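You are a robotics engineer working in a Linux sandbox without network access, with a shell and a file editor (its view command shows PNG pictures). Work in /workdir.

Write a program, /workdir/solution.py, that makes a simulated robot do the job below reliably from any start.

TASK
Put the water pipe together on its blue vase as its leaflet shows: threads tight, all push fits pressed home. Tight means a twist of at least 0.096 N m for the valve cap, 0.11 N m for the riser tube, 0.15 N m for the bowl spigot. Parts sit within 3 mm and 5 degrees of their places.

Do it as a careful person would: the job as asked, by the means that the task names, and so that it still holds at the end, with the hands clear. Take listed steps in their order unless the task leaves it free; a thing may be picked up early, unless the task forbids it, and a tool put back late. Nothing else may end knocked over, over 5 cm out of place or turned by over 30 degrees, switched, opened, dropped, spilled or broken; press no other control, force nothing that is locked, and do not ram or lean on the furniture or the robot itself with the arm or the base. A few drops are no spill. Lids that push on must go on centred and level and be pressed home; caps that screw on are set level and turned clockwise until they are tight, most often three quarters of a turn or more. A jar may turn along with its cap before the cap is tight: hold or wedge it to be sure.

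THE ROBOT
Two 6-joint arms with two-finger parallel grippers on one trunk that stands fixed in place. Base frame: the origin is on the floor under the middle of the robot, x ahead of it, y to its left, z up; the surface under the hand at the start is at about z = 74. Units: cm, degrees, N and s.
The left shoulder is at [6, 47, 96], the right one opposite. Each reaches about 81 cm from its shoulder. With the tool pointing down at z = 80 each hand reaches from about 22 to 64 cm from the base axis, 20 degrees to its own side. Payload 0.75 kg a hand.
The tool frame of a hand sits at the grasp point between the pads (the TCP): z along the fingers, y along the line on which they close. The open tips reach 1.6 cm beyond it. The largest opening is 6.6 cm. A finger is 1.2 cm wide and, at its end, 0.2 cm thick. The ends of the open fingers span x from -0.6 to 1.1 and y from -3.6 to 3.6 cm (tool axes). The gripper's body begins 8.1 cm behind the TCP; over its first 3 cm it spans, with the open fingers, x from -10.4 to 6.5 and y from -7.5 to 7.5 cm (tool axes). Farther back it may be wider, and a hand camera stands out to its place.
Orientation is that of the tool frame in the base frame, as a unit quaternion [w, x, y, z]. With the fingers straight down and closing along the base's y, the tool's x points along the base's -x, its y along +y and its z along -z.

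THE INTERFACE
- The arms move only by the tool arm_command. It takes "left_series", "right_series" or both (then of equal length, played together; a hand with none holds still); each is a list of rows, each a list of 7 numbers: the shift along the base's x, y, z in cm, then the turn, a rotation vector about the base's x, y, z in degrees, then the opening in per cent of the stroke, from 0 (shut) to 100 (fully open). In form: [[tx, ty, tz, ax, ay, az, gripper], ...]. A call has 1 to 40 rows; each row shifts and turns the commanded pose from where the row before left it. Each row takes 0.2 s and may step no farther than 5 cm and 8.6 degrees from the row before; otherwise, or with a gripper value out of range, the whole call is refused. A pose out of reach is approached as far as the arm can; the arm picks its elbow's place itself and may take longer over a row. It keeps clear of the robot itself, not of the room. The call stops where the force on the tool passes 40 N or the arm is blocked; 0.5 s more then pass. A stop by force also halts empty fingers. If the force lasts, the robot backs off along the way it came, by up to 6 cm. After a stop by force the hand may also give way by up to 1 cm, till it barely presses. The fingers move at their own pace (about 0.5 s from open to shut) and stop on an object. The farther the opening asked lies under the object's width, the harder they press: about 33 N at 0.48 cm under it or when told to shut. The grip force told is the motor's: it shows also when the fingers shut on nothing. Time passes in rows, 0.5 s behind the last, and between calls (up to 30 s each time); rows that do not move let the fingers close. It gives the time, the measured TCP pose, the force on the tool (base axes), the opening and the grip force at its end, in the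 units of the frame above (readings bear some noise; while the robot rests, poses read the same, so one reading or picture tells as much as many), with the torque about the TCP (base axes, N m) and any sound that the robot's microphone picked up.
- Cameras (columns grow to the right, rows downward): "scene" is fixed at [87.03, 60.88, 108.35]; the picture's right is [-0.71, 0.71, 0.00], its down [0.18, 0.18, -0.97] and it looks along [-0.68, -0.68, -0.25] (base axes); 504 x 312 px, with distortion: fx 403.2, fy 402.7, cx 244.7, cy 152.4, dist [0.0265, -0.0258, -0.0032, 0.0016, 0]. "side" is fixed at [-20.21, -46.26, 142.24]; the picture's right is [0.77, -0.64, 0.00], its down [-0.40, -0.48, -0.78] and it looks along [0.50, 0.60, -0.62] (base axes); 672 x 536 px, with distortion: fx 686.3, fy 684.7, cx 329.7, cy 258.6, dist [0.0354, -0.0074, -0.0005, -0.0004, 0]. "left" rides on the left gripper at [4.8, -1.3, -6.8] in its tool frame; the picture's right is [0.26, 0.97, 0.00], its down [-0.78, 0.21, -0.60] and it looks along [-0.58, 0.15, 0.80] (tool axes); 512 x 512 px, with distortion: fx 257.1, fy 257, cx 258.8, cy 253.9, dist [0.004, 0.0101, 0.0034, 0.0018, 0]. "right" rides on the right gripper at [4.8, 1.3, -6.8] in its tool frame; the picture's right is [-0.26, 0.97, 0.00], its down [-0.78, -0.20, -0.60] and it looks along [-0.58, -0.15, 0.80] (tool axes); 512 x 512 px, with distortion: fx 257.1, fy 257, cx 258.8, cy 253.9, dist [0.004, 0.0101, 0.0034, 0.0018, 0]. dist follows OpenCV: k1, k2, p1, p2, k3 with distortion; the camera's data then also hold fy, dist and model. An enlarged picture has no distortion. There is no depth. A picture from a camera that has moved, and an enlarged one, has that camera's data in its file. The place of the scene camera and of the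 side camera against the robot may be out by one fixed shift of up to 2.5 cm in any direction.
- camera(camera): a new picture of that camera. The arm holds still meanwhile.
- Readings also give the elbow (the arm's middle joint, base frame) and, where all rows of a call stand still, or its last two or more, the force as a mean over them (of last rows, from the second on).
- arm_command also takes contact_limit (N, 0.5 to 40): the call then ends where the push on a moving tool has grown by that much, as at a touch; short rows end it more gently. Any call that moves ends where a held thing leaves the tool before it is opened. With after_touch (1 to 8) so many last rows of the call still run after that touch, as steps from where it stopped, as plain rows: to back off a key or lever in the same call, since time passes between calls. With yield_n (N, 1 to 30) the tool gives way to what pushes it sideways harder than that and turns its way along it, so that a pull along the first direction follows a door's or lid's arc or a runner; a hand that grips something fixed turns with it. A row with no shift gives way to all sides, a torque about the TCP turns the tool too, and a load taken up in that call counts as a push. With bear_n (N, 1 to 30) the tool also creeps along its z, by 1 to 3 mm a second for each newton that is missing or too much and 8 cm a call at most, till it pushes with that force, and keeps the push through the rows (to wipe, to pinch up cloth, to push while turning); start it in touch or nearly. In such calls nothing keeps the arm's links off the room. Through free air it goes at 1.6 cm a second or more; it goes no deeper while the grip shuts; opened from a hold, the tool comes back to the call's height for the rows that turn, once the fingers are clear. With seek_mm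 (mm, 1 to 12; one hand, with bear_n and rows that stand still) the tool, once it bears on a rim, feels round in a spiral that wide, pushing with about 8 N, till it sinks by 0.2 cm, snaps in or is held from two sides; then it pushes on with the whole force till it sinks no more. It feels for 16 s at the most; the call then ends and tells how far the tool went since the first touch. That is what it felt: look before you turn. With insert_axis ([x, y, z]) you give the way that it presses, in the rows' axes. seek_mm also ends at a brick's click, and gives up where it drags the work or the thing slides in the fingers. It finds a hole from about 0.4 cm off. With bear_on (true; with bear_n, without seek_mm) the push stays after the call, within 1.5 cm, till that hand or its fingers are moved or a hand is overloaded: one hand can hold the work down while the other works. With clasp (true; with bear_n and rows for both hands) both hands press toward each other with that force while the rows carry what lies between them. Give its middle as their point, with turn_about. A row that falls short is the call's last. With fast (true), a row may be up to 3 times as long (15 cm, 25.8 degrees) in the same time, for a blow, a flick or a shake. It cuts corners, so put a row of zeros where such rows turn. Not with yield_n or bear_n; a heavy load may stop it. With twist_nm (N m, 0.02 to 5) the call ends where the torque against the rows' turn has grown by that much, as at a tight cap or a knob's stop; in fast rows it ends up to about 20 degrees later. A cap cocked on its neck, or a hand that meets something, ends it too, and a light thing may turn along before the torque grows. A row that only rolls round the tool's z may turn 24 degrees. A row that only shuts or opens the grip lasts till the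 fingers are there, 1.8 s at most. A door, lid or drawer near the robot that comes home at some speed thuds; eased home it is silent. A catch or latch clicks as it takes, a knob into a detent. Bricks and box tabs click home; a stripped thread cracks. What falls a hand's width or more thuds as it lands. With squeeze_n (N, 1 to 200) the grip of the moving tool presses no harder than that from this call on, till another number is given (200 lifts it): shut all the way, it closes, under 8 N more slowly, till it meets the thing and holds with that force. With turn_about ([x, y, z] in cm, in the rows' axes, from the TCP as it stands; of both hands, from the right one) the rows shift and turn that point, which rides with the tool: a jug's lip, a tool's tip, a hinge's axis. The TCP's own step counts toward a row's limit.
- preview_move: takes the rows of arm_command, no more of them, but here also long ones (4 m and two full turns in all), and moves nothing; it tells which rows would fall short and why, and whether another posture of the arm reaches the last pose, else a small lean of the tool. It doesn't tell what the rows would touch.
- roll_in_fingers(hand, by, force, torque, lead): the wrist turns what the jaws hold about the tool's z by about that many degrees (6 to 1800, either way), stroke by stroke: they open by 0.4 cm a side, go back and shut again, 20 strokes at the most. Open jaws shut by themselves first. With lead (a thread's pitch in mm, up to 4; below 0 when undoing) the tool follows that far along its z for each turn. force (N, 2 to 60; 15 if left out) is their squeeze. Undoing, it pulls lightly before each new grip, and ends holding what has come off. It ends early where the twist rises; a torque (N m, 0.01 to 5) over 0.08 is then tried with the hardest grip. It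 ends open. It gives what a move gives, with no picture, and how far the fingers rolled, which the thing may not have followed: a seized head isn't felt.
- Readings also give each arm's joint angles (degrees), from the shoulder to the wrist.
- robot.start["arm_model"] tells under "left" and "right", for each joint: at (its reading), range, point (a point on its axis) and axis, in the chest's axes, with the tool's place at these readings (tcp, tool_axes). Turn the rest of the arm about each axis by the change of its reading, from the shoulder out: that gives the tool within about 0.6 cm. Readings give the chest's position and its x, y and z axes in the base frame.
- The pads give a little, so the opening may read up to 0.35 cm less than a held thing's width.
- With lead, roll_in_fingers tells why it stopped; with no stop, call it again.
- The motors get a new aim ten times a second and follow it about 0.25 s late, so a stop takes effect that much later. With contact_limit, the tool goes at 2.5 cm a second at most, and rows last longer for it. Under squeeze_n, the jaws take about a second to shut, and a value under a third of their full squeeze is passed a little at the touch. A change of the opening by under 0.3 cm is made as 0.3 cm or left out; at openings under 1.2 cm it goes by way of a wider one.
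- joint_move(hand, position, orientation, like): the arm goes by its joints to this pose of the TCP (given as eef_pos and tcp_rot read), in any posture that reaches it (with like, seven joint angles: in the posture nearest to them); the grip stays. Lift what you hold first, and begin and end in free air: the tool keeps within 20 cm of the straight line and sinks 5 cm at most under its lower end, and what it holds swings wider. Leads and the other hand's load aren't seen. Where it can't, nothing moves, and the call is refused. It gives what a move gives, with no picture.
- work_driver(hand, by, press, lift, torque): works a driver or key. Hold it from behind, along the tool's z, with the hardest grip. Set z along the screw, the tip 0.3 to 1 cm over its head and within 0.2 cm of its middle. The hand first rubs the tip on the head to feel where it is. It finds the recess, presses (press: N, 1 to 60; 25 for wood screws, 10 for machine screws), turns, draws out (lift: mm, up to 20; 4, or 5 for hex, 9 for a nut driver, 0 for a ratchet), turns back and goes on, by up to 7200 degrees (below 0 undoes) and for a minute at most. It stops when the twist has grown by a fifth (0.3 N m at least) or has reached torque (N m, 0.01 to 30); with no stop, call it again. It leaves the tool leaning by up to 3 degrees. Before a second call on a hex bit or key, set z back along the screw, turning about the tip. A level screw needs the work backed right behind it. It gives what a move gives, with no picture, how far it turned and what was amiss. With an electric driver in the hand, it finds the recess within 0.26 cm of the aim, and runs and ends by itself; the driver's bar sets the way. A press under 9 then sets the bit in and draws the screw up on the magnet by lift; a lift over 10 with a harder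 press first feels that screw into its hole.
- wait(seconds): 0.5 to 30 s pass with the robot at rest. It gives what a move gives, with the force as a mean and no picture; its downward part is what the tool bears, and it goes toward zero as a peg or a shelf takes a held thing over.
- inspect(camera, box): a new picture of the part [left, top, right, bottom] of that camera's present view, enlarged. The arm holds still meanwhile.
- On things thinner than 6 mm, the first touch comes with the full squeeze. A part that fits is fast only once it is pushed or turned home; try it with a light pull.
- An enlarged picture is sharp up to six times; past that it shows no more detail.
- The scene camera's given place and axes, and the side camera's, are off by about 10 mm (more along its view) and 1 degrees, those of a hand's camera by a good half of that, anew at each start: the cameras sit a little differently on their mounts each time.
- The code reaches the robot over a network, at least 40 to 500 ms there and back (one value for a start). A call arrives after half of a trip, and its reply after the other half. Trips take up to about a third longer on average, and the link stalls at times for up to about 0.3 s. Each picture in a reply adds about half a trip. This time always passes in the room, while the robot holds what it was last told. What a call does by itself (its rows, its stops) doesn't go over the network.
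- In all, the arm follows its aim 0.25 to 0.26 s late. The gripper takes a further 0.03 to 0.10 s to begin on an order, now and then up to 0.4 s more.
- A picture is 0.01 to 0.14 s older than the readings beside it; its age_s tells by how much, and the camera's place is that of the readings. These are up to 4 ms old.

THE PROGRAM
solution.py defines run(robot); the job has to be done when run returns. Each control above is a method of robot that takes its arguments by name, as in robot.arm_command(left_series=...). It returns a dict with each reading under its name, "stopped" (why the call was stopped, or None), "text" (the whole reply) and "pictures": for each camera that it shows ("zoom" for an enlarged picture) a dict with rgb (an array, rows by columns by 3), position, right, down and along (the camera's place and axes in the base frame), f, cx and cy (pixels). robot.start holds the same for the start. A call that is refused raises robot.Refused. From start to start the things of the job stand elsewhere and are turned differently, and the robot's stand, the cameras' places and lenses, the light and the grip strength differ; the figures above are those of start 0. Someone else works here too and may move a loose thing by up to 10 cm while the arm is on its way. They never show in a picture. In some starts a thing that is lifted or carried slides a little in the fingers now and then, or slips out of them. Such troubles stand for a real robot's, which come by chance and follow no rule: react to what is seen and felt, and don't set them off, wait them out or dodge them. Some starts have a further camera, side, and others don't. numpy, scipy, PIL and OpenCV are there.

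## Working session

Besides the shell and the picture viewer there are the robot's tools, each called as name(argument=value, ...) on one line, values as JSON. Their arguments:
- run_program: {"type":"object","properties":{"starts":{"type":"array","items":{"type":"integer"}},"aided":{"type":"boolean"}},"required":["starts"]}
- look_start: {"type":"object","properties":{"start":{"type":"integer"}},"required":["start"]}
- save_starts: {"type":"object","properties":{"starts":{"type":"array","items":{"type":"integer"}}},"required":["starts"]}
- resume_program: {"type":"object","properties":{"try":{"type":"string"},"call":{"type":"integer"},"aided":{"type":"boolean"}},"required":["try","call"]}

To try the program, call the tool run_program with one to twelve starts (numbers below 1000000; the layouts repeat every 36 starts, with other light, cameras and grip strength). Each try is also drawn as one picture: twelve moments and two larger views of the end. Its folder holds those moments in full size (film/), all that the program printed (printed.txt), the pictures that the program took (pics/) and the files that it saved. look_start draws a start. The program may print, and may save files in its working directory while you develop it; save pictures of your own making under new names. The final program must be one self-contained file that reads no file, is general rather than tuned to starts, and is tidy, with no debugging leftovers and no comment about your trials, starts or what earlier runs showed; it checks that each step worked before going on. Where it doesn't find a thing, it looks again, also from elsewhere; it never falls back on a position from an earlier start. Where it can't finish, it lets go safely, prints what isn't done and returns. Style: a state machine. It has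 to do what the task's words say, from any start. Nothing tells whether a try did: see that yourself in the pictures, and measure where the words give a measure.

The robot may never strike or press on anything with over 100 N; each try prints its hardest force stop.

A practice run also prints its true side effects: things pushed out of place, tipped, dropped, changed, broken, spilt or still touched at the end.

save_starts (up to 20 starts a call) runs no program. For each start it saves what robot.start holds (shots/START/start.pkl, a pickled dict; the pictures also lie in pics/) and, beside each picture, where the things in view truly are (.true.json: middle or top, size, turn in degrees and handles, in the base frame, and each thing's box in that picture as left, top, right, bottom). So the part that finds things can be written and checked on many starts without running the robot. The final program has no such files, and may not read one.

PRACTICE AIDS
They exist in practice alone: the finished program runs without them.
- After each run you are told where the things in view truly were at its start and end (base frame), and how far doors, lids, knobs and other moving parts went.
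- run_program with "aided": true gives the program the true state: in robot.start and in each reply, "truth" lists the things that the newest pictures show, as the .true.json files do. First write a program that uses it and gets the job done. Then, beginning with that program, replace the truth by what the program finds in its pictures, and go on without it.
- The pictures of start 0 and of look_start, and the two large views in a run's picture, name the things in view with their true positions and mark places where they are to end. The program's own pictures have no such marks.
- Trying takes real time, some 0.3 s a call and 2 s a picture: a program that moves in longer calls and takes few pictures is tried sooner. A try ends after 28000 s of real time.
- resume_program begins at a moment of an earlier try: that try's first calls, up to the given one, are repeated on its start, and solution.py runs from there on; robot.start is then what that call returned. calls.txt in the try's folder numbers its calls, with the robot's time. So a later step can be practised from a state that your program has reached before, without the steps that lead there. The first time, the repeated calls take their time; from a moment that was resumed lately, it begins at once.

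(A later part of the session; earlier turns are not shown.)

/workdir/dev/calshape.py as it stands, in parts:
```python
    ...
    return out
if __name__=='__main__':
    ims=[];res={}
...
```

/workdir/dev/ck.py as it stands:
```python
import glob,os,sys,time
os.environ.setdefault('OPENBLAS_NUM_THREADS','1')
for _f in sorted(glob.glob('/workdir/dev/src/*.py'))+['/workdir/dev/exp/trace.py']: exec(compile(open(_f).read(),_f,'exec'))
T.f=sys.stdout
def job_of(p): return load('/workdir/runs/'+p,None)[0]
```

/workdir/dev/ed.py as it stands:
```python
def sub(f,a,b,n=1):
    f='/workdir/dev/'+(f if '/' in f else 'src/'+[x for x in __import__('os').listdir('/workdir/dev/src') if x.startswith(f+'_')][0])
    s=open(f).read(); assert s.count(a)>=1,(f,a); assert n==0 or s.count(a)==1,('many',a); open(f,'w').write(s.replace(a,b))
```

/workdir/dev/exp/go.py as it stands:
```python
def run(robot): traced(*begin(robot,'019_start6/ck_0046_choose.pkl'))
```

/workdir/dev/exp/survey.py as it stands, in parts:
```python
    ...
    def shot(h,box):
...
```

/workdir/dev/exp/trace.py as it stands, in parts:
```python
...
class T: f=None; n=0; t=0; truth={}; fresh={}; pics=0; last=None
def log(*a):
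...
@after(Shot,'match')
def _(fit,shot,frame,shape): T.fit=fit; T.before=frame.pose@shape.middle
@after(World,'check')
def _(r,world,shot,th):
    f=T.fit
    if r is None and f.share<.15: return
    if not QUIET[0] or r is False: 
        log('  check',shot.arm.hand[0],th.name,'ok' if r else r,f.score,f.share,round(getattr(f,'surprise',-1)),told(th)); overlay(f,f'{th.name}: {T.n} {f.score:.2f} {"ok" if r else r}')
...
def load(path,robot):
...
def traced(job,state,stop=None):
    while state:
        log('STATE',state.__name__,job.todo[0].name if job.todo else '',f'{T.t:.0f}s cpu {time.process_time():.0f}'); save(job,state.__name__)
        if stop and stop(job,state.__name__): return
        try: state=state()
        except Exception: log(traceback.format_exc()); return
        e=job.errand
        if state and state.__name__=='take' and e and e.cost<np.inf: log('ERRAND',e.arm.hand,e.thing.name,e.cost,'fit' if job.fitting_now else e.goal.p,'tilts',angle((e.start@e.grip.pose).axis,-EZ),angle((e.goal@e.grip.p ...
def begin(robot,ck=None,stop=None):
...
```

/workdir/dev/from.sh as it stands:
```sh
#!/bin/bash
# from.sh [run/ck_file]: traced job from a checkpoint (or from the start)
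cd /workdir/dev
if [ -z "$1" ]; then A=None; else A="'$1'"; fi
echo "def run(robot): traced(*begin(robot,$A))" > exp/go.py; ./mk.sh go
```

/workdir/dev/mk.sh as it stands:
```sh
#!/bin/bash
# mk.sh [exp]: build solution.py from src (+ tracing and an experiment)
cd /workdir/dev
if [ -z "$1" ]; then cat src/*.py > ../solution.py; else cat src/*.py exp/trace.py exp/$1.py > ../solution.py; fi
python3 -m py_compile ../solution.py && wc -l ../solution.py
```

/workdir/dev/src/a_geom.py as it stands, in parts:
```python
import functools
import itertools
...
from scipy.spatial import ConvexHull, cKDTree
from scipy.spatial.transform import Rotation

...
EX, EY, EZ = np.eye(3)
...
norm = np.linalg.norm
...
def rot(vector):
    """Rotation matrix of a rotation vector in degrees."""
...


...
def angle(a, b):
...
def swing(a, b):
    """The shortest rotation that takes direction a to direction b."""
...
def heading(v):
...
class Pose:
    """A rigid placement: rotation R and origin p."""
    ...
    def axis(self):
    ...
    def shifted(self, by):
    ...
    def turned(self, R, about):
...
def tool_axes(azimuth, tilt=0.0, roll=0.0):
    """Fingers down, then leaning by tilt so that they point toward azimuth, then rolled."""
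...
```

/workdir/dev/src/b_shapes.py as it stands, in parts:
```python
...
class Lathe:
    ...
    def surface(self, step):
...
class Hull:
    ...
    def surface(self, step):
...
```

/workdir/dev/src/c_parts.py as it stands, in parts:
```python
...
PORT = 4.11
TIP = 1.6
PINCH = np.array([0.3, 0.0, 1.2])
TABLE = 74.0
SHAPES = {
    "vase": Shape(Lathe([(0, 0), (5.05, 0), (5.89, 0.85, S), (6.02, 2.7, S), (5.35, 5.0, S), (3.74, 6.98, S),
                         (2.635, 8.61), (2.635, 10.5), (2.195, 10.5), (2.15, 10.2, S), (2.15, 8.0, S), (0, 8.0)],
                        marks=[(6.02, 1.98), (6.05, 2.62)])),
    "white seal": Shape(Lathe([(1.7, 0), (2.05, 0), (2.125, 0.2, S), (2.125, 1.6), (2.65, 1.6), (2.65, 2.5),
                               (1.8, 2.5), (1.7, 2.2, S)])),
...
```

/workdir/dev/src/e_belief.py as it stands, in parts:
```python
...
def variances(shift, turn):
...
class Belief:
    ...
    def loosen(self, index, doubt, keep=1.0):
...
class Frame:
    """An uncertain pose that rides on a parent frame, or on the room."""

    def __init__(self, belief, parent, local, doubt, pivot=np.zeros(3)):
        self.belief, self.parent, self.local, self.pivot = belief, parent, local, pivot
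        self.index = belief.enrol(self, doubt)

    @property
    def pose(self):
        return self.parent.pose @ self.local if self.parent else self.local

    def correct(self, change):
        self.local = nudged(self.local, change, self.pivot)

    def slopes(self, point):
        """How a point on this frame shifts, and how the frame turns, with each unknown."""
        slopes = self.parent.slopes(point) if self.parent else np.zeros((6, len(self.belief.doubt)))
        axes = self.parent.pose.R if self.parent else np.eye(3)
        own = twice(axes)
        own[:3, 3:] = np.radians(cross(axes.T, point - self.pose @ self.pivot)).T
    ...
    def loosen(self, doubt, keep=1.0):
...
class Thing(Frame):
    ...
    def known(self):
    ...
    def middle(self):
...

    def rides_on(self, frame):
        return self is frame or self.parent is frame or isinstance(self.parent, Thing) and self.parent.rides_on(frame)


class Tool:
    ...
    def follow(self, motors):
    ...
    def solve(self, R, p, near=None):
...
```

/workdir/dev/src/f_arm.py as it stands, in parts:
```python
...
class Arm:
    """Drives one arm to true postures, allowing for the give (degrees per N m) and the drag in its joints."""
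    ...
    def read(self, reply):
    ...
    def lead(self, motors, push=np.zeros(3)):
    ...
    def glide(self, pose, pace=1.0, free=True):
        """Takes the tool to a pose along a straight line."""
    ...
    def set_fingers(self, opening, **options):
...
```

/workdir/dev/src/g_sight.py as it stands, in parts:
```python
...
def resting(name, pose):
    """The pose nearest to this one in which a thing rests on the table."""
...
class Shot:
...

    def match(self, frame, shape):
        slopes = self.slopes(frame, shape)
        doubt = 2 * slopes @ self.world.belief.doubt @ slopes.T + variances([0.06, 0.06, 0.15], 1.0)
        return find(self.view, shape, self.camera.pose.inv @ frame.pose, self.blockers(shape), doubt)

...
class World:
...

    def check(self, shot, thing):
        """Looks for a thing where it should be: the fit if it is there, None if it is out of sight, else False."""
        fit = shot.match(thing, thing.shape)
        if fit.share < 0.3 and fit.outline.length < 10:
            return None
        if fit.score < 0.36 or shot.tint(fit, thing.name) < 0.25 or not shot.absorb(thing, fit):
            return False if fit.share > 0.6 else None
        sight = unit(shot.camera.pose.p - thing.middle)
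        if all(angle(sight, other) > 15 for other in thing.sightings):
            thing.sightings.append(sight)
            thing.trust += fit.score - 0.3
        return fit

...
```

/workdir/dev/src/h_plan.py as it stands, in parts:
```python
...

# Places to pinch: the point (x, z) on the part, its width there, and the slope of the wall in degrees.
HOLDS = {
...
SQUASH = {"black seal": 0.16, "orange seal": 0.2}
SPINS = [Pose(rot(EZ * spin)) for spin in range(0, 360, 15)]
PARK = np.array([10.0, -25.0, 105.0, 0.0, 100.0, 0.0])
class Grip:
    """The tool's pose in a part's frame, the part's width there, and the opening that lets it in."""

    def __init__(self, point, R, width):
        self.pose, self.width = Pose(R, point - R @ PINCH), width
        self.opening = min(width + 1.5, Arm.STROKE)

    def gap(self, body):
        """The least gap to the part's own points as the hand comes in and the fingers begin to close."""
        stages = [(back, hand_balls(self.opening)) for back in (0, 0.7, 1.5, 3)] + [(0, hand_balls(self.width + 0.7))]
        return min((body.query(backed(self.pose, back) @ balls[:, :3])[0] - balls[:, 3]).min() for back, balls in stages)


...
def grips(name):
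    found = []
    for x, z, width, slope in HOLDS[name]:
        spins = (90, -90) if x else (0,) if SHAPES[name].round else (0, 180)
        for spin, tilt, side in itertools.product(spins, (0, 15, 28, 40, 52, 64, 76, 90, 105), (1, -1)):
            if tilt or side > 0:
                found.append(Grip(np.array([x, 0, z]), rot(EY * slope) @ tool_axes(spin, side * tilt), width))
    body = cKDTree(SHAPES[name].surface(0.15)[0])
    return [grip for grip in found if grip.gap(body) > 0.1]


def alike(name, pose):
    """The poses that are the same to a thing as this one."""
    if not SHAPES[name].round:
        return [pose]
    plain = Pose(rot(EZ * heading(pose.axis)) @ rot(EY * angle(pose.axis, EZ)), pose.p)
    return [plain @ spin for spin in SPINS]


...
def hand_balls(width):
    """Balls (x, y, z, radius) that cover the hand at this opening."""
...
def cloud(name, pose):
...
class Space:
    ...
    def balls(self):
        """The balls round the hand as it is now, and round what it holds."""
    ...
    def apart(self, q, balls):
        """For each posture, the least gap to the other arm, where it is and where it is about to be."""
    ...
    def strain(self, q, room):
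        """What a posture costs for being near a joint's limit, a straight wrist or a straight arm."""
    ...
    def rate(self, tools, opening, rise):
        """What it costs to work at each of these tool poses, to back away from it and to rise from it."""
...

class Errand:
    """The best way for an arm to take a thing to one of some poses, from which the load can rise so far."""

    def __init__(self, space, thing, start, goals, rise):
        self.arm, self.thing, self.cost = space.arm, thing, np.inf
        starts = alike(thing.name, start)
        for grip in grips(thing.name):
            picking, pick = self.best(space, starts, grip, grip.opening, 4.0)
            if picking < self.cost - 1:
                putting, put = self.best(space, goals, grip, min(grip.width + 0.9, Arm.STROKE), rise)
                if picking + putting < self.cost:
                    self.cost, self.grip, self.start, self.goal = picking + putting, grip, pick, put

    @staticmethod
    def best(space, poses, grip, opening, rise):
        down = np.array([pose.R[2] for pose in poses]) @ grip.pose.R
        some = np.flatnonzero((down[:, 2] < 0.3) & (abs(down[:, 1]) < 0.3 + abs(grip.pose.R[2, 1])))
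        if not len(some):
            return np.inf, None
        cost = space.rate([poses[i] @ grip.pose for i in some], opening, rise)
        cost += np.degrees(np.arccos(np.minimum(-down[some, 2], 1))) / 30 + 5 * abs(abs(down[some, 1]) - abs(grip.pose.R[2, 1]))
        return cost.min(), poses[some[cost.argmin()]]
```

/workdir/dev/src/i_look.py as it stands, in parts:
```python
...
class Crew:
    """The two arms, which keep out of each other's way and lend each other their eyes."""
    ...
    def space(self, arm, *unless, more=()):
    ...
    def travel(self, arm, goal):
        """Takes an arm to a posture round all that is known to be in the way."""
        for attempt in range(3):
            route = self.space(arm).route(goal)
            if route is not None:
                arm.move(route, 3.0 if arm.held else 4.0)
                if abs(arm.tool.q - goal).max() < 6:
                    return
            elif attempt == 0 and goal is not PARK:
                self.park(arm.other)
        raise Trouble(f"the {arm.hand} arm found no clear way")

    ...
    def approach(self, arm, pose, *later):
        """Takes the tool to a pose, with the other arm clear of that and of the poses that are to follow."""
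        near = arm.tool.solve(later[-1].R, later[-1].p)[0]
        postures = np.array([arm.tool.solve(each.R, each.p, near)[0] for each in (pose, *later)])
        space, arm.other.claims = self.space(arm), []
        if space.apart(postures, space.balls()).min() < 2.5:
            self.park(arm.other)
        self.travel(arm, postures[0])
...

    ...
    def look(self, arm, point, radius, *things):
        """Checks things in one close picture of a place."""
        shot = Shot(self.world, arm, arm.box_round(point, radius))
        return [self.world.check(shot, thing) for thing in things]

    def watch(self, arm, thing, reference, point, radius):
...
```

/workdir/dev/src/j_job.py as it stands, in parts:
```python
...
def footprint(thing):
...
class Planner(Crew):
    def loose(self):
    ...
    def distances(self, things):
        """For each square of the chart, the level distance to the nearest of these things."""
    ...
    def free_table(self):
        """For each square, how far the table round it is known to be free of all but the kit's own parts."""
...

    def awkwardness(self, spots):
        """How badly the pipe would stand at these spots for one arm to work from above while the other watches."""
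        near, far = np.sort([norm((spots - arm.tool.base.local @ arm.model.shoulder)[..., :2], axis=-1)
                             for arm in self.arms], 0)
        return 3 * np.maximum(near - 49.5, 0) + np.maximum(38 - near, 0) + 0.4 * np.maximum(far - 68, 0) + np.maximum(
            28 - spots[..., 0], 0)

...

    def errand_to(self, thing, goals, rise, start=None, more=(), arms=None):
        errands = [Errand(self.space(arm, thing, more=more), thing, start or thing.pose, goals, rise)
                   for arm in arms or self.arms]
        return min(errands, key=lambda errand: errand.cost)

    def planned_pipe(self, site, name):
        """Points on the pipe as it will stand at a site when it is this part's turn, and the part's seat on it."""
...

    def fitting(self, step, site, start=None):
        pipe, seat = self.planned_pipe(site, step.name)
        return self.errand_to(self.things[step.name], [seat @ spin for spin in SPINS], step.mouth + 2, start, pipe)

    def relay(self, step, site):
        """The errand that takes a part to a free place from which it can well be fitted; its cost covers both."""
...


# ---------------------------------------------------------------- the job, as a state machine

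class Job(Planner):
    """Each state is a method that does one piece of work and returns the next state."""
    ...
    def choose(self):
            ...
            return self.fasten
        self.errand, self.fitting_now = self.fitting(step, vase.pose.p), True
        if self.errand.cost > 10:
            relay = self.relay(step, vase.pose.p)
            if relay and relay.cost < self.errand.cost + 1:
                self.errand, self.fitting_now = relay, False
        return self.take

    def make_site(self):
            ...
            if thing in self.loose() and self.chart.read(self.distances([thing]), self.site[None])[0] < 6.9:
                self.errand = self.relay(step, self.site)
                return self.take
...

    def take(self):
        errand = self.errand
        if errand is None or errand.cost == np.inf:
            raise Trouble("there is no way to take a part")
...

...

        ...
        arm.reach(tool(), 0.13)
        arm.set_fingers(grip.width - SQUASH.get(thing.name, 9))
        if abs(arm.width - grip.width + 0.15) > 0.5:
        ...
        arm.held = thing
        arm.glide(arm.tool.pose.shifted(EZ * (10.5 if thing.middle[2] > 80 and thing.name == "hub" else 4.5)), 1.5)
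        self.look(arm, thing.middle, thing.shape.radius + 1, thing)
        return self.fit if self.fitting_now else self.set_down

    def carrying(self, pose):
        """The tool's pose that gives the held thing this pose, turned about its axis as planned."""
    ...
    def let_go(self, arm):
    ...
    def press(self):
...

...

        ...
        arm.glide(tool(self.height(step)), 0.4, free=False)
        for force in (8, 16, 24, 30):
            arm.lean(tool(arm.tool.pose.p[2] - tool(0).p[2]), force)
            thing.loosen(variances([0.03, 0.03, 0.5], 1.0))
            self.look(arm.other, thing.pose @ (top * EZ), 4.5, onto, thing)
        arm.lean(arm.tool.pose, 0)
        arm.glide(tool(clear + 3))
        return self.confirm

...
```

```bash
cd /workdir/dev; python3 - <<'E'
from ed import sub
s=open('src/h_plan.py').read()
a=s.index('# Places to pinch'); b=s.index('SPINS = ')
s=s[:a]+'''# Places to pinch: the point (x, z) on the part, its width there, the slope of the wall (degrees), and how far
# a soft part is squashed to hold it.
HOLDS = {
    "vase": [(0, 9.4, 5.27)],
    "white seal": [(2.18, 2.15, 0.95), (1.91, 0.4, 0.43), (0, 2.05, 5.3, 0, 0.7)],
    "hub": [(PORT, 11.55, 2.3), (-PORT, 11.5, 1.78), (0, 9.8, 5.19), (0, 7.55, 3.38)],
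    "ball": [(0, 0.8, 1.2)],
    "black seal": [(0, 1.6, 2.3, 0, 0.16), (0, 0.3, 1.62, 0, 0.16)],
    "valve cap": [(0, 1.4, 2.58), (0, 0.5, 2.58)],
    "hose spigot": [(0, 3.35, 1.34), (0, 1.7, 1.88)],
    "riser": [(0, 3.0, 1.0), (0, 6.0, 1.0), (0, 0.7, 2.79)],
    "collar": [(0, 1.5, 3.05), (0, 0.5, 3.55)],
    "bead": [(0, 1.7, 3.8)],
    "dish": [(5.5, 1.05, 0.25, 33)],
    "bowl spigot": [(0, 2.2, 1.58), (0, 0.7, 2.7)],
    "orange seal": [(0, 1.6, 2.35, 0, 0.2), (0, 0.4, 3.19, 0, 0.2)],
    "head": [(0, 4.55, 5.37), (0, 0.9, 3.57)],
    "lid": [(0, 2.8, 1.77), (0, 0.8, 5.6)],
}
'''+s[b:]
a=s.index('    def __init__(self, point, R, width):'); b=s.index('    def gap(self, body)')
s=s[:a]+'''    def __init__(self, R, x, z, width, slope=0, squash=None):
        R = rot(EY * slope) @ R
        self.pose, self.width = Pose(R, [x, 0, z] - R @ PINCH), width
        self.opening, self.closing = min(width + 1.5, Arm.STROKE), width - squash if squash else 0.0

'''+s[b:]
a=s.index('    found = []\n    for x, z, width'); b=s.index('def alike')
s=s[:a]+'''    """The grips on a part, each with a cost for not being on its best place."""
    body, found = cKDTree(SHAPES[name].surface(0.15)[0]), {}
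    for rank, hold in enumerate(HOLDS[name]):
        spins = (90, -90) if hold[0] else (0,) if SHAPES[name].round else (0, 90, 180, -90)
        for spin, tilt in itertools.product(spins, range(-168, 181, 12)):
            grip = Grip(tool_axes(spin, tilt), *hold)
            if grip.gap(body) > 0.1:
                found[grip] = rank * (0.3 if name == "hub" else 1.5)
    return found


'''+s[b:]
a=s.index('class Errand:')
s=s[:a].rstrip()+'''

    def ways(self, name, poses, rise):
        """For each grip that will do, the best of these poses of a part at which to take it or to let it go."""
        found, up = [], np.array([pose.R[2] for pose in poses])
        for grip, rank in grips(name).items():
            lean = up @ grip.pose.R
            askew = abs(lean[:, 1]) - abs(grip.pose.R[2, 1])
            some = np.flatnonzero((lean[:, 2] < 0.25) & (askew < 0.3))
            if len(some):
                cost = self.rate([poses[i] @ grip.pose for i in some], grip.opening, rise) + rank / 2
                cost += np.degrees(np.arccos(np.minimum(-lean[some, 2], 1))) / 30 + 5 * abs(askew[some])
                found.append(Way(cost.min(), self.arm, grip, poses[some[cost.argmin()]]))
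        return sorted((way for way in found if way.cost < np.inf), key=first)


Way = collections.namedtuple("Way", "cost arm grip pose")


class Errand:
    """An arm takes a part at one pose and brings it to another, where the other arm's errand may begin."""

    def __init__(self, thing, pick, put, onward=None):
        self.thing, self.arm, self.grip, self.start, self.goal = thing, pick.arm, pick.grip, pick.pose, put.pose
        self.onward, self.cost = onward, pick.cost + put.cost + (onward.cost + 2 if onward else 0)


@functools.lru_cache(4000)
def spin_between(name, giver, taker):
    """The turn of a part about its axis that leaves most room between two hands with these grips, or None."""
    theirs = np.vstack([hand_balls(width) - [0, 0, back, 0] for width, back in (
        (giver.width, 0), (giver.opening, 0), (giver.opening, 2))])
    ours = np.vstack([hand_balls(width) - [0, 0, back, 0] for width, back in (
        (taker.width, 0), (taker.opening, 0), (taker.opening, 2))])
    sizes = [balls[:, 3] + 0.08 * (TIP - balls[:, 2]) for balls in (theirs, ours)]
    gaps = [((cdist(giver.pose @ theirs[:, :3], spin @ taker.pose @ ours[:, :3]) - sizes[0][:, None] - sizes[1]).min(), spin)
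            for spin in SPINS[::3 if SHAPES[name].round else 24]]
    gap, spin = max(gaps, key=first)
    return spin if gap > 0.1 else None


def meeting(thing, spaces, pick, put):
    """The errand in which one hand passes a part to the other in free air, or None."""
    spin = spin_between(thing.name, pick.grip, put.grip)
    if spin is None:
        return None
    tools = {pick.arm: pick.grip.pose, put.arm: spin @ put.grip.pose}
    facing = swing(tools[pick.arm].axis - tools[put.arm].axis, put.arm.model.shoulder - pick.arm.model.shoulder)
    R = np.array([rot([pitch, 0, yaw]) @ rot(EY * roll) @ facing
                  for pitch, yaw, roll in itertools.product((-20, 0, 20), (-25, 0, 25), range(0, 360, 20))])
    spots = np.array(list(itertools.product((27, 35, 43), (-20, -10, 0, 10, 20), (TABLE + 12, TABLE + 20))), float)
    R, spots = np.tile(R, (len(spots), 1, 1)), np.repeat(spots, len(R), 0)
    p, cost, postures = spots - R @ thing.pivot, (spots[:, 2] - TABLE) / 12, {}
    for arm, tool in tools.items():
        postures[arm], room = arm.tool.solve(R @ tool.R, p + R @ tool.p)
        cost = cost + spaces[arm].strain(postures[arm], room - 6)
    for i in np.argsort(cost)[:min(60, (cost < 12).sum())]:
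        poses = Pose(R[i], p[i]), Pose(R[i], p[i]) @ spin
        if spaces[pick.arm].tree.query(cloud(thing.name, poses[0]), distance_upper_bound=3)[0].min() > 3:
            give, take = (Way(spaces[way.arm].rate([pose @ way.grip.pose], way.grip.opening, 0)[0] / 2, way.arm, way.grip, pose)
                          for way, pose in zip((pick, put), poses))
            if give.cost + take.cost < cost[i] / 2 + 1.5:
                return Errand(thing, pick, give, Errand(thing, take, put))
    return None
'''
open('src/h_plan.py','w').write(s)
sub('a','import functools','import collections\nimport functools')
sub('a','from scipy.spatial.transform','from scipy.spatial.distance import cdist\nfrom scipy.spatial.transform')
sub('j','''    def errand_to(self, thing, goals, rise, start=None, more=(), arms=None):
        errands = [Errand(self.space(arm, thing, more=more), thing, start or thing.pose, goals, rise)
                   for arm in arms or self.arms]
        return min(errands, key=lambda errand: errand.cost)
''','''    def errand_to(self, thing, goals, rise, more=()):
        """The best errand that brings a part to one of some poses, from which it can rise so far, or None."""
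        spaces = {arm: self.space(arm, thing, more=more) for arm in self.arms}
        picks = [way for arm in self.arms for way in spaces[arm].ways(thing.name, alike(thing.name, thing.pose), 4.0)]
        puts = [way for arm in self.arms for way in spaces[arm].ways(thing.name, goals, rise)]
        pairs = sorted(itertools.product(picks, puts), key=lambda pair: pair[0].cost + pair[1].cost)
        errands = [Errand(thing, pick, put) for pick, put in pairs if pick.arm is put.arm and pick.grip is put.grip][:1]
        for pick, put in [(pick, put) for pick, put in pairs if pick.arm is not put.arm][:300]:
            if thing.name == "vase" or len(errands) > 3 or any(errand.cost < pick.cost + put.cost + 5 for errand in errands):
                break
            errands += filter(None, [meeting(thing, spaces, pick, put)])
        return min(errands, key=lambda errand: errand.cost, default=None)
''')
sub('j','''    def fitting(self, step, site, start=None):
        pipe, seat = self.planned_pipe(site, step.name)
        return self.errand_to(self.things[step.name], [seat @ spin for spin in SPINS], step.mouth + 2, start, pipe)
''','''    def fitting(self, step):
        return self.errand_to(self.things[step.name], [self.seat(step) @ spin for spin in SPINS], step.mouth + 2)
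''')
E
cat > t_plan.py <<'E'
from ck import *
def tilt(p,g): return round(angle((p@g.pose).axis,-EZ))
def show(e): return 'None' if not e else f"{e.arm.hand[0]} {e.cost:.1f} at {(e.grip.pose@PINCH).round(1)} {tilt(e.start,e.grip)}>{tilt(e.goal,e.grip)}"+(f" @{e.goal@e.thing.pivot} + "+show(e.onward) if e.onward else '')
if __name__=='__main__':
    job=job_of(sys.argv[1])
    for step in job.todo:
        t=time.time(); e=job.fitting(step); print(step.name,show(e),f'{time.time()-t:.1f}s')
        th=job.things[step.name]; last=e and (e.onward or e)
        th.put(last.goal if e else job.seat(step),variances(.1,1),job.things[step.onto])
E
python3 t_plan.py 019_start6/ck_0046_choose.pkl;  python3 t_plan.py 016_start4/ck_0090_choose.pkl
```

```text
hub None 2.1s
ball r 6.6 at [0.  0.  0.8] 23>24 0.7s
black seal l 7.3 at [0.  0.  1.6] 36>36 0.8s
valve cap r 6.4 at [0.  0.  1.4] 24>24 0.7s
hose spigot r 8.5 at [0.  0.  3.4] 16>84 0.8s
riser r 6.2 at [0. 0. 3.] 27>72 0.8s
collar r 4.7 at [0.  0.  1.5] 24>24 0.7s
bead r 2.3 at [0.  0.  1.7] 0>0 0.3s
dish r 5.6 at [5.5 0.  1. ] 33>33 0.4s
bowl spigot r 5.4 at [0.  0.  2.2] 36>36 0.9s
orange seal r 3.0 at [0.  0.  1.6] 0>0 0.7s
head r 3.2 at [0.  0.  4.6] 12>12 0.6s
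lid r 3.3 at [0.  0.  2.8] 12>12 0.8s
white seal r 5.1 at [2.2 0.  2.2] 24>24 0.9s
hub l 7.3 at [ 4.1  0.  11.6] 20>72 1.9s
ball l 10.6 at [0.  0.  0.8] 49>48 0.7s
black seal r 6.6 at [0.  0.  1.6] 36>36 0.9s
valve cap r 7.7 at [0.  0.  1.4] 36>36 0.7s
hose spigot l 11.1 at [0.  0.  1.7] 30>84 @[35.  0. 86.] + r 3.4 at [0.  0.  3.4] 84>36 0.6s
riser None 0.7s
collar r 5.8 at [0.  0.  1.5] 24>24 0.8s
bead r 5.5 at [0.  0.  1.7] 36>36 0.3s
dish r 5.9 at [5.5 0.  1. ] 33>33 0.3s
bowl spigot r 7.9 at [0.  0.  2.2] 48>48 0.5s
orange seal r 6.1 at [0.  0.  1.6] 36>36 0.5s
head r 5.5 at [0.  0.  4.6] 48>48 0.4s
lid r 5.5 at [0.  0.  2.8] 48>48 0.4s
```

```bash
cd /workdir/dev; cat > why.py <<'E'
from t_plan import *
job=job_of(sys.argv[1]); name=sys.argv[2]; th=job.things[name]
print(th.middle,th.pose.axis,th.trust,[(t.name,round(cKDTree(cloud(t.name,t.pose)).query(cloud(name,th.pose))[0].min(),1)) for t in job.world.known() if t is not th and norm(t.middle-th.middle)<t.shape.radius+10])
for arm in job.arms:
    sp=job.space(arm,th)
    print(arm.hand,[(round(w.cost,1),(w.grip.pose@PINCH)[::2].round(1).tolist(),tilt(Pose(),w.grip),tilt(w.pose,w.grip)) for w in sp.ways(name,alike(name,th.pose),4)][:8])
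    rows=[]
    for g in grips(name):
        for p in alike(name,th.pose):
            t=p@g.pose
            if t.axis[2]<.25 and abs(t.R[2,1])-abs(g.pose.R[2,1])<.3:
                q,room=arm.tool.solve(t.R,t.p); rows.append((round(room),(g.pose@PINCH)[::2].round(1).tolist(),tilt(Pose(),g),tilt(p,g),sp.gaps(q[None],hand_balls(g.opening)).round(2).tolist()))
    print(sorted(rows,reverse=True)[:12])
E
python3 why.py 019_start6/ck_0046_choose.pkl hub;  python3 why.py 016_start4/ck_0090_choose.pkl riser
```

```text
[50.12  9.6  76.55] [ 0.95 -0.31  0.01] 0.47672003209273706 [('black seal', np.float64(4.6)), ('rack', np.float64(1.4)), ('leaflet', np.float64(7.1))]
left []
[(23, [0.0, 7.6], 144, 55, [-1.21]), (23, [0.0, 7.6], 132, 43, [-1.16]), (23, [0.0, 7.6], 132, 43, [-1.33]), (22, [0.0, 7.6], 120, 32, [-1.24]), (22, [0.0, 7.5], 144, 55, [-0.96]), (21, [0.0, 7.6], 120, 32, [-1.28]), (19, [0.0, 7.6], 156, 67, [-0.95]), (19, [0.0, 7.6], 156, 67, [-3.08]), (17, [0.0, 7.6], 108, 21, [-1.01]), (16, [0.0, 7.6], 108, 21, [-0.98]), (14, [0.0, 7.6], 168, 79, [-2.16]), (13, [0.0, 7.6], 168, 79, [-5.86])]
right []
[(-64, [0.0, 7.6], 132, 43, [-0.89]), (-64, [0.0, 7.6], 132, 43, [-0.94]), (-66, [0.0, 7.6], 120, 32, [-0.98]), (-66, [0.0, 7.6], 120, 32, [-1.04]), (-68, [0.0, 7.6], 144, 55, [-1.14]), (-69, [0.0, 7.5], 144, 55, [-0.87]), (-73, [0.0, 7.6], 108, 21, [-0.96]), (-74, [0.0, 7.6], 108, 21, [-0.92]), (-76, [0.0, 7.6], 156, 67, [-1.95]), (-78, [0.0, 7.6], 156, 67, [-1.59]), (-84, [0.0, 7.6], 96, 11, [-0.95]), (-86, [0.0, 7.6], 96, 11, [-1.01])]
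[60.18  3.88 74.7 ] [ 0.44  0.88 -0.15] 0.6721551519548622 [('vase', np.float64(2.8)), ('hose spigot', np.float64(7.1)), ('bowl spigot', np.float64(6.0)), ('rack', np.float64(8.4)), ('leaflet', np.float64(6.2))]
left []
[(-28, [0.0, 6.0], 72, 31, [-1.44]), (-29, [0.0, 6.0], 84, 21, [-1.24]), (-29, [0.0, 6.0], 84, 21, [-1.62]), (-29, [0.0, 6.0], 72, 31, [-1.63]), (-30, [0.0, 3.0], 72, 31, [-1.79]), (-31, [0.0, 3.0], 72, 31, [-1.49]), (-33, [0.0, 6.0], 60, 41, [-1.84]), (-33, [0.0, 3.0], 84, 21, [-1.15]), (-33, [0.0, 0.7], 72, 31, [-0.18]), (-33, [0.0, 0.7], 72, 31, [-0.62]), (-34, [0.0, 3.0], 84, 21, [-0.71]), (-34, [0.0, 3.0], 60, 41, [-1.56])]
right []
[(7, [0.0, 0.7], 144, 47, [-3.54]), (6, [0.0, 0.7], 156, 58, [-2.58]), (6, [0.0, 0.7], 156, 58, [-2.97]), (6, [0.0, 0.7], 144, 47, [-3.54]), (5, [0.0, 0.7], 156, 57, [-2.25]), (5, [0.0, 0.7], 156, 57, [-2.67]), (4, [0.0, 0.7], 144, 45, [-1.86]), (3, [0.0, 0.7], 168, 70, [-2.92]), (3, [0.0, 0.7], 168, 70, [-4.63]), (3, [0.0, 0.7], 144, 45, [-1.93]), (3, [0.0, 0.7], 132, 36, [-2.27]), (2, [0.0, 0.7], 168, 69, [-2.41])]
```

```bash
cd /workdir/dev; python3 - <<'E'
from ed import sub
sub('h','''        spins = (90, -90) if hold[0] else (0,) if SHAPES[name].round else (0, 90, 180, -90)
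''','''        spins = range(0, 360, 30) if name == "hub" else (90, -90) if hold[0] else (0,)
''')
sub('h','(askew < 0.3)','(askew < 0.6)')
sub('h','''        return np.minimum(np.min([things, trunk, z - self.floor + 0.5], 0) - radii, np.maximum(clutter - radii, 0.25)).min(1)
''','''        floor = z - self.floor - radii
        return np.min([things - radii, trunk - radii, floor + 0.5, 4 * floor - 0.3, np.maximum(clutter - radii, 0.25)], (0, 2))
''')
E
python3 t_plan.py 019_start6/ck_0046_choose.pkl | head -1; python3 why.py 019_start6/ck_0046_choose.pkl hub
```

```text
hub l 8.7 at [ 4.1  0.  11.6] 28>35 @[27. 10. 86.] + r 1.6 at [ 4.1  0.  11.6] 73>0 8.8s
[50.12  9.6  76.55] [ 0.95 -0.31  0.01] 0.47672003209273706 [('black seal', np.float64(4.6)), ('rack', np.float64(1.4)), ('leaflet', np.float64(7.1))]
left [(np.float64(4.4), [4.1, 11.6], 108, 28), (np.float64(6.5), [4.1, 11.6], 96, 22)]
[(23, [0.0, 7.6], 144, 55, [-1.21]), (23, [0.0, 7.6], 132, 43, [-1.16]), (23, [0.0, 7.6], 132, 43, [-1.33]), (22, [0.0, 7.6], 120, 32, [-1.24]), (22, [0.0, 7.5], 144, 55, [-0.96]), (21, [0.0, 7.6], 120, 32, [-1.28]), (19, [0.0, 7.6], 156, 67, [-2.97]), (19, [0.0, 7.6], 156, 67, [-13.26]), (17, [0.0, 7.6], 108, 21, [-1.01]), (16, [0.0, 7.6], 108, 21, [-0.98]), (14, [0.0, 7.6], 168, 79, [-10.96]), (13, [0.0, 7.6], 168, 79, [-25.75])]
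right []
[(-64, [0.0, 7.6], 132, 43, [-0.89]), (-64, [0.0, 7.6], 132, 43, [-0.94]), (-66, [0.0, 7.6], 120, 32, [-0.98]), (-66, [0.0, 7.6], 120, 32, [-1.04]), (-68, [0.0, 7.6], 144, 55, [-1.14]), (-69, [0.0, 7.5], 144, 55, [-0.87]), (-73, [0.0, 7.6], 108, 21, [-0.96]), (-74, [0.0, 7.6], 108, 21, [-0.92]), (-76, [0.0, 7.6], 156, 67, [-1.95]), (-78, [0.0, 7.6], 156, 67, [-8.67]), (-84, [0.0, 7.6], 96, 11, [-0.95]), (-86, [0.0, 7.6], 96, 11, [-1.01])]
```

```bash
cd /workdir/dev; sed -i 's/print(sorted(rows,reverse=True)\[:12\])/print(sorted([r for r in rows if r[0]>0],key=lambda r:r[4],reverse=True)[:14])/; s/.round(2).tolist()))$/.round(2).tolist(),round(float(t.R[2,1]),2)))/' why.py; python3 why.py 019_start6/ck_0046_choose.pkl hub; python3 - <<'E'
from ck import *
job=job_of('019_start6/ck_0046_choose.pkl')
for n in ('rack','leaflet','block'): t=job.things[n]; print(n,t.pose.p,heading(t.pose.R[:,0]))
t=time.time(); print(len(grips('hub')),time.time()-t)
E
```

```text
[50.12  9.6  76.55] [ 0.95 -0.31  0.01] 0.47672003209273706 [('black seal', np.float64(4.6)), ('rack', np.float64(1.4)), ('leaflet', np.float64(7.1))]
left [(np.float64(4.4), [4.1, 11.6], 108, 28), (np.float64(6.5), [4.1, 11.6], 96, 22)]
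[(5, [0.0, 7.6], 96, 11, [-0.83], 0.16), (7, [0.0, 7.6], 96, 11, [-0.86], -0.16), (22, [0.0, 7.5], 144, 55, [-0.96], -0.16), (16, [0.0, 7.6], 108, 21, [-0.98], 0.16), (17, [0.0, 7.6], 108, 21, [-1.01], -0.16), (23, [0.0, 7.6], 132, 43, [-1.16], 0.16), (23, [0.0, 7.6], 144, 55, [-1.21], 0.16), (22, [0.0, 7.6], 120, 32, [-1.24], -0.16), (21, [0.0, 7.6], 120, 32, [-1.28], 0.16), (23, [0.0, 7.6], 132, 43, [-1.33], -0.16), (19, [0.0, 7.6], 156, 67, [-2.97], 0.16), (14, [0.0, 7.6], 168, 79, [-10.96], 0.16), (19, [0.0, 7.6], 156, 67, [-13.26], -0.16), (7, [0.0, 7.6], 180, 91, [-18.47], 0.16)]
right []
[]
rack [38.46  5.62 73.97] -0.15580722718825432
leaflet [71.6 -4.  74. ] 0.0
block [51.58 24.88 74.72] 0.13296753341133719
627 2.0043296813964844
```

```bash
cd /workdir/dev; python3 - <<'E'
from t_plan import *
job=job_of('019_start6/ck_0046_choose.pkl'); th=job.things['hub']; arm=job.arms[0]; sp=job.space(arm,th)
body=cKDTree(SHAPES['hub'].surface(0.15)[0])
rows=[]
for spin in range(0,360,10):
  for t in range(-168,181,12):
    g=Grip(tool_axes(spin,t),0,7.55,3.38); T_=th.pose@g.pose
    if T_.axis[2]<.25:
        q,room=arm.tool.solve(T_.R,T_.p)
        if room>0: rows.append((round(float(sp.gaps(q[None],hand_balls(g.opening))[0]),2),spin,t,round(room),tilt(th.pose,g),round(float(T_.R[2,1]),2),round(float(g.gap(body)),2),float(sp.rate([T_],g.opening,4)[0].round(1))))
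for r in sorted(rows,reverse=True)[:12]: print(r)
E
```

```text
(1.05, 220, 84, 2, 41, -0.65, -0.55, 6.5)
(1.04, 40, -84, 3, 41, 0.65, -0.51, 8.8)
(0.99, 220, 96, 14, 41, -0.65, -0.37, 2.7)
(0.97, 230, 84, 3, 31, -0.51, -0.57, 6.6)
(0.7, 40, -96, 13, 41, 0.65, 0.24, 4.5)
(0.54, 220, 108, 20, 44, -0.65, 0.31, 3.5)
(0.34, 230, 96, 15, 31, -0.51, -0.37, 4.9)
(0.31, 40, -108, 21, 44, 0.65, 0.32, 5.9)
(0.27, 30, -84, 2, 51, 0.77, -0.51, 10.7)
(0.24, 240, 84, 2, 21, -0.35, -0.67, 12.9)
(0.24, 30, -120, 21, 57, 0.77, 0.3, inf)
(0.19, 220, 120, 24, 49, -0.65, 0.34, 9.1)
```

```bash
cd /workdir/dev; python3 - <<'E'
from ed import sub
sub('h','(askew < 0.6)','(askew < 0.75)')
sub('h','''            if grip.gap(body) > 0.1:
                found[grip] = rank * (0.3 if name == "hub" else 1.5)
''','''            gap = grip.gap(body)
            if gap > 0.1:
                found[grip] = rank * (0.3 if name == "hub" else 1.5) + 40 * max(0.25 - gap, 0)
''')
sub('h','return spin if gap > 0.1 else None','return spin if gap > 0.25 else None')
sub('g','''    def match(self, frame, shape):
        slopes = self.slopes(frame, shape)
        doubt = 2 * slopes @ self.world.belief.doubt @ slopes.T + variances([0.06, 0.06, 0.15], 1.0)
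''','''    def match(self, frame, shape, slack=variances([0.06, 0.06, 0.15], 1.0)):
        slopes = self.slopes(frame, shape)
        doubt = 2 * slopes @ self.world.belief.doubt @ slopes.T + slack
''')
sub('g','''    def check(self, shot, thing):
        """Looks for a thing where it should be: the fit if it is there, None if it is out of sight, else False."""
        fit = shot.match(thing, thing.shape)
        if fit.share < 0.3 and fit.outline.length < 10:
            return None
''','''    def check(self, shot, thing, mover=None):
        """Looks for a thing where it should be: the fit if it is there, None if it is out of sight, else False.

        The mover is the frame that takes the blame if the thing shows clearly better a little way off.
        """
        fit = shot.match(thing, thing.shape)
        if fit.share < 0.3 and fit.outline.length < 10:
            return None
        if mover and fit.score < 0.62:
            moved = shot.match(thing, thing.shape, variances(0.5, 6.0))
            if moved.score > max(fit.score + 0.12, 0.5) and moved.share > 0.8 * fit.share:
                fit = moved
                mover.loosen(variances(0.4, 5.0))
''')
sub('i','''        return [self.world.check(shot, thing) for thing in things]
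''','''        return [self.world.check(shot, thing, thing.base if thing is not things[-1] else thing) for thing in things]
''')
sub('e','''    def rides_on(self, frame):''','''    @property
    def base(self):
        return self.parent.base if isinstance(self.parent, Thing) else self

    def rides_on(self, frame):''')
sub('i','''        if space.apart(postures, space.balls()).min() < 2.5:
''','''        if not arm.other.held and space.apart(postures, space.balls()).min() < 2.5:
''')
sub('i','elif attempt == 0 and goal is not PARK:','elif attempt == 0 and goal is not PARK and not arm.other.held:')
sub('j','''        self.errand, self.fitting_now = self.fitting(step, vase.pose.p), True
        if self.errand.cost > 10:
            relay = self.relay(step, vase.pose.p)
            if relay and relay.cost < self.errand.cost + 1:
                self.errand, self.fitting_now = relay, False
        return self.take
''','''        self.errand, self.fitting_now = self.fitting(step), True
        return self.take
''')
s=open('src/j_job.py').read()
a=s.index('    def planned_pipe'); b=s.index('    def fitting(')
s=s[:a]+s[b:]
a=s.index('    def relay('); b=s.index('# ---------------------------------------------------------------- the job')
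s=s[:a]+'''    def clearing(self, thing, site):
        """The errand that takes a part to a free place away from a site, or None."""
        rest = resting(thing.name, thing.pose)
        others = self.distances([other for other in self.loose() + [self.things["vase"]] if other is not thing])
        room = np.min([others, self.free_table(), norm(self.chart.spots - site, axis=-1) - 8.5], 0) - footprint(thing)
        cost = 12 / np.clip(room, 0.01, 4.0) + (np.maximum(self.spans(self.chart.spots)[0] - 50, 0) / 4) ** 2
        cost += norm(self.chart.spots - thing.middle, axis=-1) / 15
        for _ in range(8):
            spot = self.chart.spots[np.unravel_index(cost.argmin(), cost.shape)]
            if cost.min() > 40:
                break
            cost[norm(self.chart.spots - spot, axis=-1) < 4] = np.inf
            moved = rest.shifted((spot - rest @ thing.pivot) * [1, 1, 0])
            errand = self.errand_to(thing, [moved.turned(spin.R, spot) for spin in SPINS], 4.0)
            if errand:
                return errand
        return None


'''+s[b:]
open('src/j_job.py','w').write(s)
sub('j','''        near, far = np.sort([norm((spots - arm.tool.base.local @ arm.model.shoulder)[..., :2], axis=-1)
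                             for arm in self.arms], 0)
''','''        near, far = self.spans(spots)
''')
sub('j','''    def awkwardness(self''','''    def spans(self, spots):
        """The level distances of spots from the nearer shoulder and from the farther one."""
        return np.sort([norm((spots - arm.model.shoulder)[..., :2], axis=-1) for arm in self.arms], 0)

    def awkwardness(self''')
sub('j','self.errand = self.relay(step, self.site)','self.errand = self.clearing(thing, self.site)')
sub('j','if errand is None or errand.cost == np.inf:','if errand is None:')
sub('j','arm.set_fingers(grip.width - SQUASH.get(thing.name, 9))','arm.set_fingers(grip.closing)')
sub('j','''        arm.glide(arm.tool.pose.shifted(EZ * (10.5 if thing.middle[2] > 80 and thing.name == "hub" else 4.5)), 1.5)
        self.look(arm, thing.middle, thing.shape.radius + 1, thing)
        return self.fit if self.fitting_now else self.set_down
''','''        if arm.other.held:
            self.let_go(arm.other)
        else:
            arm.glide(arm.tool.pose.shifted(EZ * (10.5 if thing.middle[2] > 80 and thing.name == "hub" else 4.5)), 1.5)
        self.look(arm, thing.middle, thing.shape.radius + 1, thing)
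        return self.offer if errand.onward else self.fit if self.fitting_now else self.set_down

    def offer(self):
        self.approach(self.errand.arm, *[self.carrying(self.errand.goal)] * 2)
        self.errand = self.errand.onward
        return self.take
''')
sub('j','''        for force in (8, 16, 24, 30):
            arm.lean(tool(arm.tool.pose.p[2] - tool(0).p[2]), force)
            thing.loosen(variances([0.03, 0.03, 0.5], 1.0))
            self.look(arm.other, thing.pose @ (top * EZ), 4.5, onto, thing)
        arm.lean(arm.tool.pose, 0)
        arm.glide(tool(clear + 3))
''','''        arm.sounds = ""
        for force in (10, 18, 25, 31, 36):
            arm.lean(tool(arm.tool.pose.p[2] - tool(0).p[2]), force)
            if "snap" in arm.sounds:
                break
        arm.lean(arm.tool.pose, 0)
        arm.glide(tool(clear + 3))
        thing.loosen(variances([0.03, 0.03, 0.3], 1.0))
        self.look(arm.other, thing.pose @ (top * EZ), 4.5, onto, thing)
''')
E
python3 t_plan.py 019_start6/ck_0046_choose.pkl | head -1; ./from.sh 019_start6/ck_0046_choose.pkl
```

```text
hub l 11.0 at [ 4.1  0.  11.6] 22>96 10.0s
2142 ../solution.py
```

```bash
cd /workdir/dev; python3 - <<'E'
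from ed import sub
sub('h','''            gap = grip.gap(body)
            if gap > 0.1:
                found[grip] = rank * (0.3 if name == "hub" else 1.5) + 40 * max(0.25 - gap, 0)
''','''            if grip.gap(body) > 0.21:
                found[grip] = rank * (0.3 if name == "hub" else 1.5)
''')
E
python3 t_plan.py 019_start6/ck_0046_choose.pkl ; ./from.sh 019_start6/ck_0046_choose.pkl
```

```text
hub l 11.0 at [ 4.1  0.  11.6] 22>96 9.3s
ball r 6.4 at [0.  0.  0.8] 23>24 0.8s
black seal l 8.2 at [0.  0.  1.6] 36>36 0.5s
valve cap r 6.1 at [0.  0.  1.4] 24>24 0.8s
hose spigot r 13.0 at [0.  0.  1.7] 18>75 @[27. 10. 86.] + l 3.9 at [0.  0.  3.4] 39>48 1.0s
riser r 6.2 at [0. 0. 3.] 27>72 1.1s
collar r 4.3 at [0.  0.  1.5] 24>24 0.7s
bead r 2.3 at [0.  0.  1.7] 0>0 0.4s
dish r 6.9 at [5.5 0.  1. ] 33>33 0.4s
bowl spigot r 5.4 at [0.  0.  2.2] 36>36 0.9s
orange seal r 3.0 at [0.  0.  1.6] 0>0 0.7s
head r 3.2 at [0.  0.  4.6] 12>12 0.6s
lid r 3.7 at [0.  0.  2.8] 12>12 0.7s
2141 ../solution.py
```

resume_program(try="019_start6", call=193, aided=true)

```text
start 6: the program ran to its end; ended at 268 s after 2 calls; force stops 0; side effects: none; picture: runs/021_start6/film.png
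truly, at the start (base frame, cm): water pipe vase middle [40.8, -13.7, 79.2], turned -88.0 degrees; valve ball middle [38.5, 5.5, 76.8], turned -90.0 degrees; brass collar middle [57.4, -13.8, 75.3], turned 17.0 degrees; green stem bead middle [35.8, -40.1, 75.5], turned -179.0 degrees; coal dish middle [53.2, -31.2, 74.8], turned 87.0 degrees; coal lid middle [39.1, -26.6, 75.6], turned -111.0 degrees; large white seal middle [48.1, -2.7, 75.2], turned 95.0 degrees; water pipe hub middle [50.0, 9.4, 76.6], turned 72.0 degrees; valve cap middle [55.7, -4.0, 75.0], turned -15.0 degrees; small black seal middle [53.1, 19.0, 74.9], turned -11.0 degrees; hose spigot middle [24.7, -38.2, 74.9], turned -95.0 degrees; riser tube middle [22.6, -17.3, 75.0], turned 115.0 degrees; bowl spigot middle [27.5, 15.9, 75.4], turned -9.0 degrees; orange bowl seal middle [42.4, -35.4, 75.0], turned -72.0 degrees; clay pipe head middle [26.9, -29.3, 76.6], turned -14.0 degrees; oak cap rail middle [40.5, 24.9, 75.3], turned 0.0 degrees
truly, at the end (base frame, cm): water pipe vase middle [40.7, -13.7, 79.2], turned -88.0 degrees; valve ball middle [38.5, 5.5, 76.8], turned -90.0 degrees; brass collar middle [57.4, -13.8, 75.3], turned 17.0 degrees; green stem bead middle [35.8, -40.1, 75.5], turned -179.0 degrees; coal dish middle [53.2, -31.2, 74.8], turned 87.0 degrees; coal lid middle [39.1, -26.6, 75.6], turned -111.0 degrees; large white seal middle [40.7, -13.7, 84.2], turned 29.0 degrees; water pipe hub middle [50.0, 9.4, 76.6], turned 72.0 degrees; valve cap middle [55.7, -4.0, 75.0], turned -15.0 degrees; small black seal middle [53.1, 19.0, 74.9], turned -11.0 degrees; hose spigot middle [24.7, -38.2, 74.9], turned -95.0 degrees; riser tube middle [22.6, -17.3, 75.0], turned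 115.0 degrees; bowl spigot middle [27.5, 15.9, 75.4], turned -9.0 degrees; orange bowl seal middle [42.4, -35.4, 75.0], turned -72.0 degrees; clay pipe head middle [26.9, -29.3, 76.6], turned -14.0 degrees; oak cap rail middle [40.5, 24.9, 75.3], turned 0.0 degrees
```

```bash
cd /workdir/dev; ./lg 021
```

```text
193 STATE choose hub 0s cpu 0
193 ERRAND left hub 11.05 fit tilts 21.77 95.86
193 STATE take hub 0s cpu 9
194 l 19 [57.08 14.02 82.91] F [-11.1 4.7 1.5] Mz 0.11 w 3.8 0.0 
195 Traceback (most recent call last):
 File "solution.py" line 2123 in traced
 try: state=state()
 ~~~~~^^
 File "solution.py" line 1890 in take
 if not self.look(arm thing.middle thing.shape.radius + 1 thing)[0]:
 ~~~~~~~~~^^^^^^^^^^^^^^^^^^^^^^^^^^^^^^^^^^^^^^^^^^^^^^^^^^
 File "solution.py" line 1715 in look
 return [self.world.check(shot thing thing.base if thing is not things[-1] else thing) for thing in things]
 ~~~~~~~~~~~~~~~~^^^^^^^^^^^^^^^^^^^^^^^^^^^^^^^^^^^^^^^^^^^^^^^^^^^^^^^^^^^^^^^
 File "solution.py" line 2083 in new
 def new(*a,**k): r=old(*a,**k); hook(r,*a,**k); return r
 ~~~^^^^^^^^
 File "solution.py" line 1229 in
 moved = shot.match(thing thing.shape variances(0.5 6.0))
 File "solution.py" line 2083 in new
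 def new(*a,**k): r=old(*a,**k); hook(r,*a,**k); return r
 ~~~~^^^^^^^^^^
TypeError: _() takes 4 positional arguments but 5 were given
```

```bash
cd /workdir/dev; python3 - <<'E'
from ed import sub
sub('exp/trace.py','def _(fit,shot,frame,shape): T.fit=fit; T.before=frame.pose@shape.middle','def _(fit,shot,frame,shape,*a):\n    if not a: T.fit=fit')
sub('exp/trace.py','''def _(r,world,shot,th):
    f=T.fit''','''def _(r,world,shot,th,*a):
    f=r or T.fit
    if f is not T.fit: log('  MOVED',th.name,T.fit.score)''')
E
cat > dry.py <<'E'
"""Dry run from a checkpoint: perfect arms, no pictures."""
from t_plan import *
import ck
G=ck.__dict__
def play(arm,aims,pace,**k):
    T.n+=1; arm.aim=aims[-1]; m=arm.tool.motors
    if sys._getframe(1).f_code.co_name=='lean': arm.sounds+='snap'; return
    for _ in range(4): m=m+arm.aim-arm.lead(m)
    arm.tool.follow(m); e=J.errand
    arm.width=max(arm.opening,e.grip.width if e and e.arm is arm and (arm.held or sys._getframe(1).f_code.co_name=='set_fingers') else 0)
Arm.play=play
class F: score=.8; share=.9
Crew.look=lambda s,arm,p,r,*th: [F]*len(th)
class R:
    Refused=KeyError
    def roll_in_fingers(s,**k): return dict(text='',stopped='tight')
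Arm.heed=lambda s,r:r
G['save']=lambda *a:0
if __name__=='__main__':
    J,state=load('/workdir/runs/'+sys.argv[1],R())
    Job.screw=lambda s:s.confirm
    traced(J,getattr(J,state))
E
sed -i "s/log('ERRAND',e.arm.hand,e.thing.name,e.cost,'fit' if job.fitting_now else e.goal.p,/log('ERRAND',e.arm.hand,e.thing.name,e.cost,'fit' if job.fitting_now and not e.onward else e.goal.p,(e.grip.pose@PINCH)[::2],/" exp/trace.py; python3 dry.py 019_start6/ck_0046_choose.pkl | grep -v 'STATE [^c]\|confirm'
```

```text
46 STATE choose hub 0s cpu 0
46 ERRAND left hub 11.05 fit [ 4.11 11.55] tilts 21.77 95.86
48 Traceback (most recent call last):
  File "/workdir/dev/exp/trace.py", line 77, in traced
    try: state=state()
               ~~~~~^^
  File "/workdir/dev/src/j_job.py", line 166, in take
    arm.reach(backed(tool(), back), 0.2 + back / 10)
    ~~~~~~~~~^^^^^^^^^^^^^^^^^^^^^^^^^^^^^^^^^^^^^^^
  File "/workdir/dev/src/f_arm.py", line 118, in reach
    self.glide(pose, pace)
    ~~~~~~~~~~^^^^^^^^^^^^
  File "/workdir/dev/exp/trace.py", line 35, in new
    def new(*a,**k): r=old(*a,**k); hook(r,*a,**k); return r
                                    ~~~~^^^^^^^^^^
  File "/workdir/dev/exp/trace.py", line 72, in _
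    def _(r,arm,pose,*a,**k): T.f.seek(T.f.tell()-1); print(' miss',(10*(arm.tool.pose@PINCH-pose@PINCH)).round(1),file=T.f)
                                       ~~~~~~~~^^
io.UnsupportedOperation: underlying stream is not seekable
```

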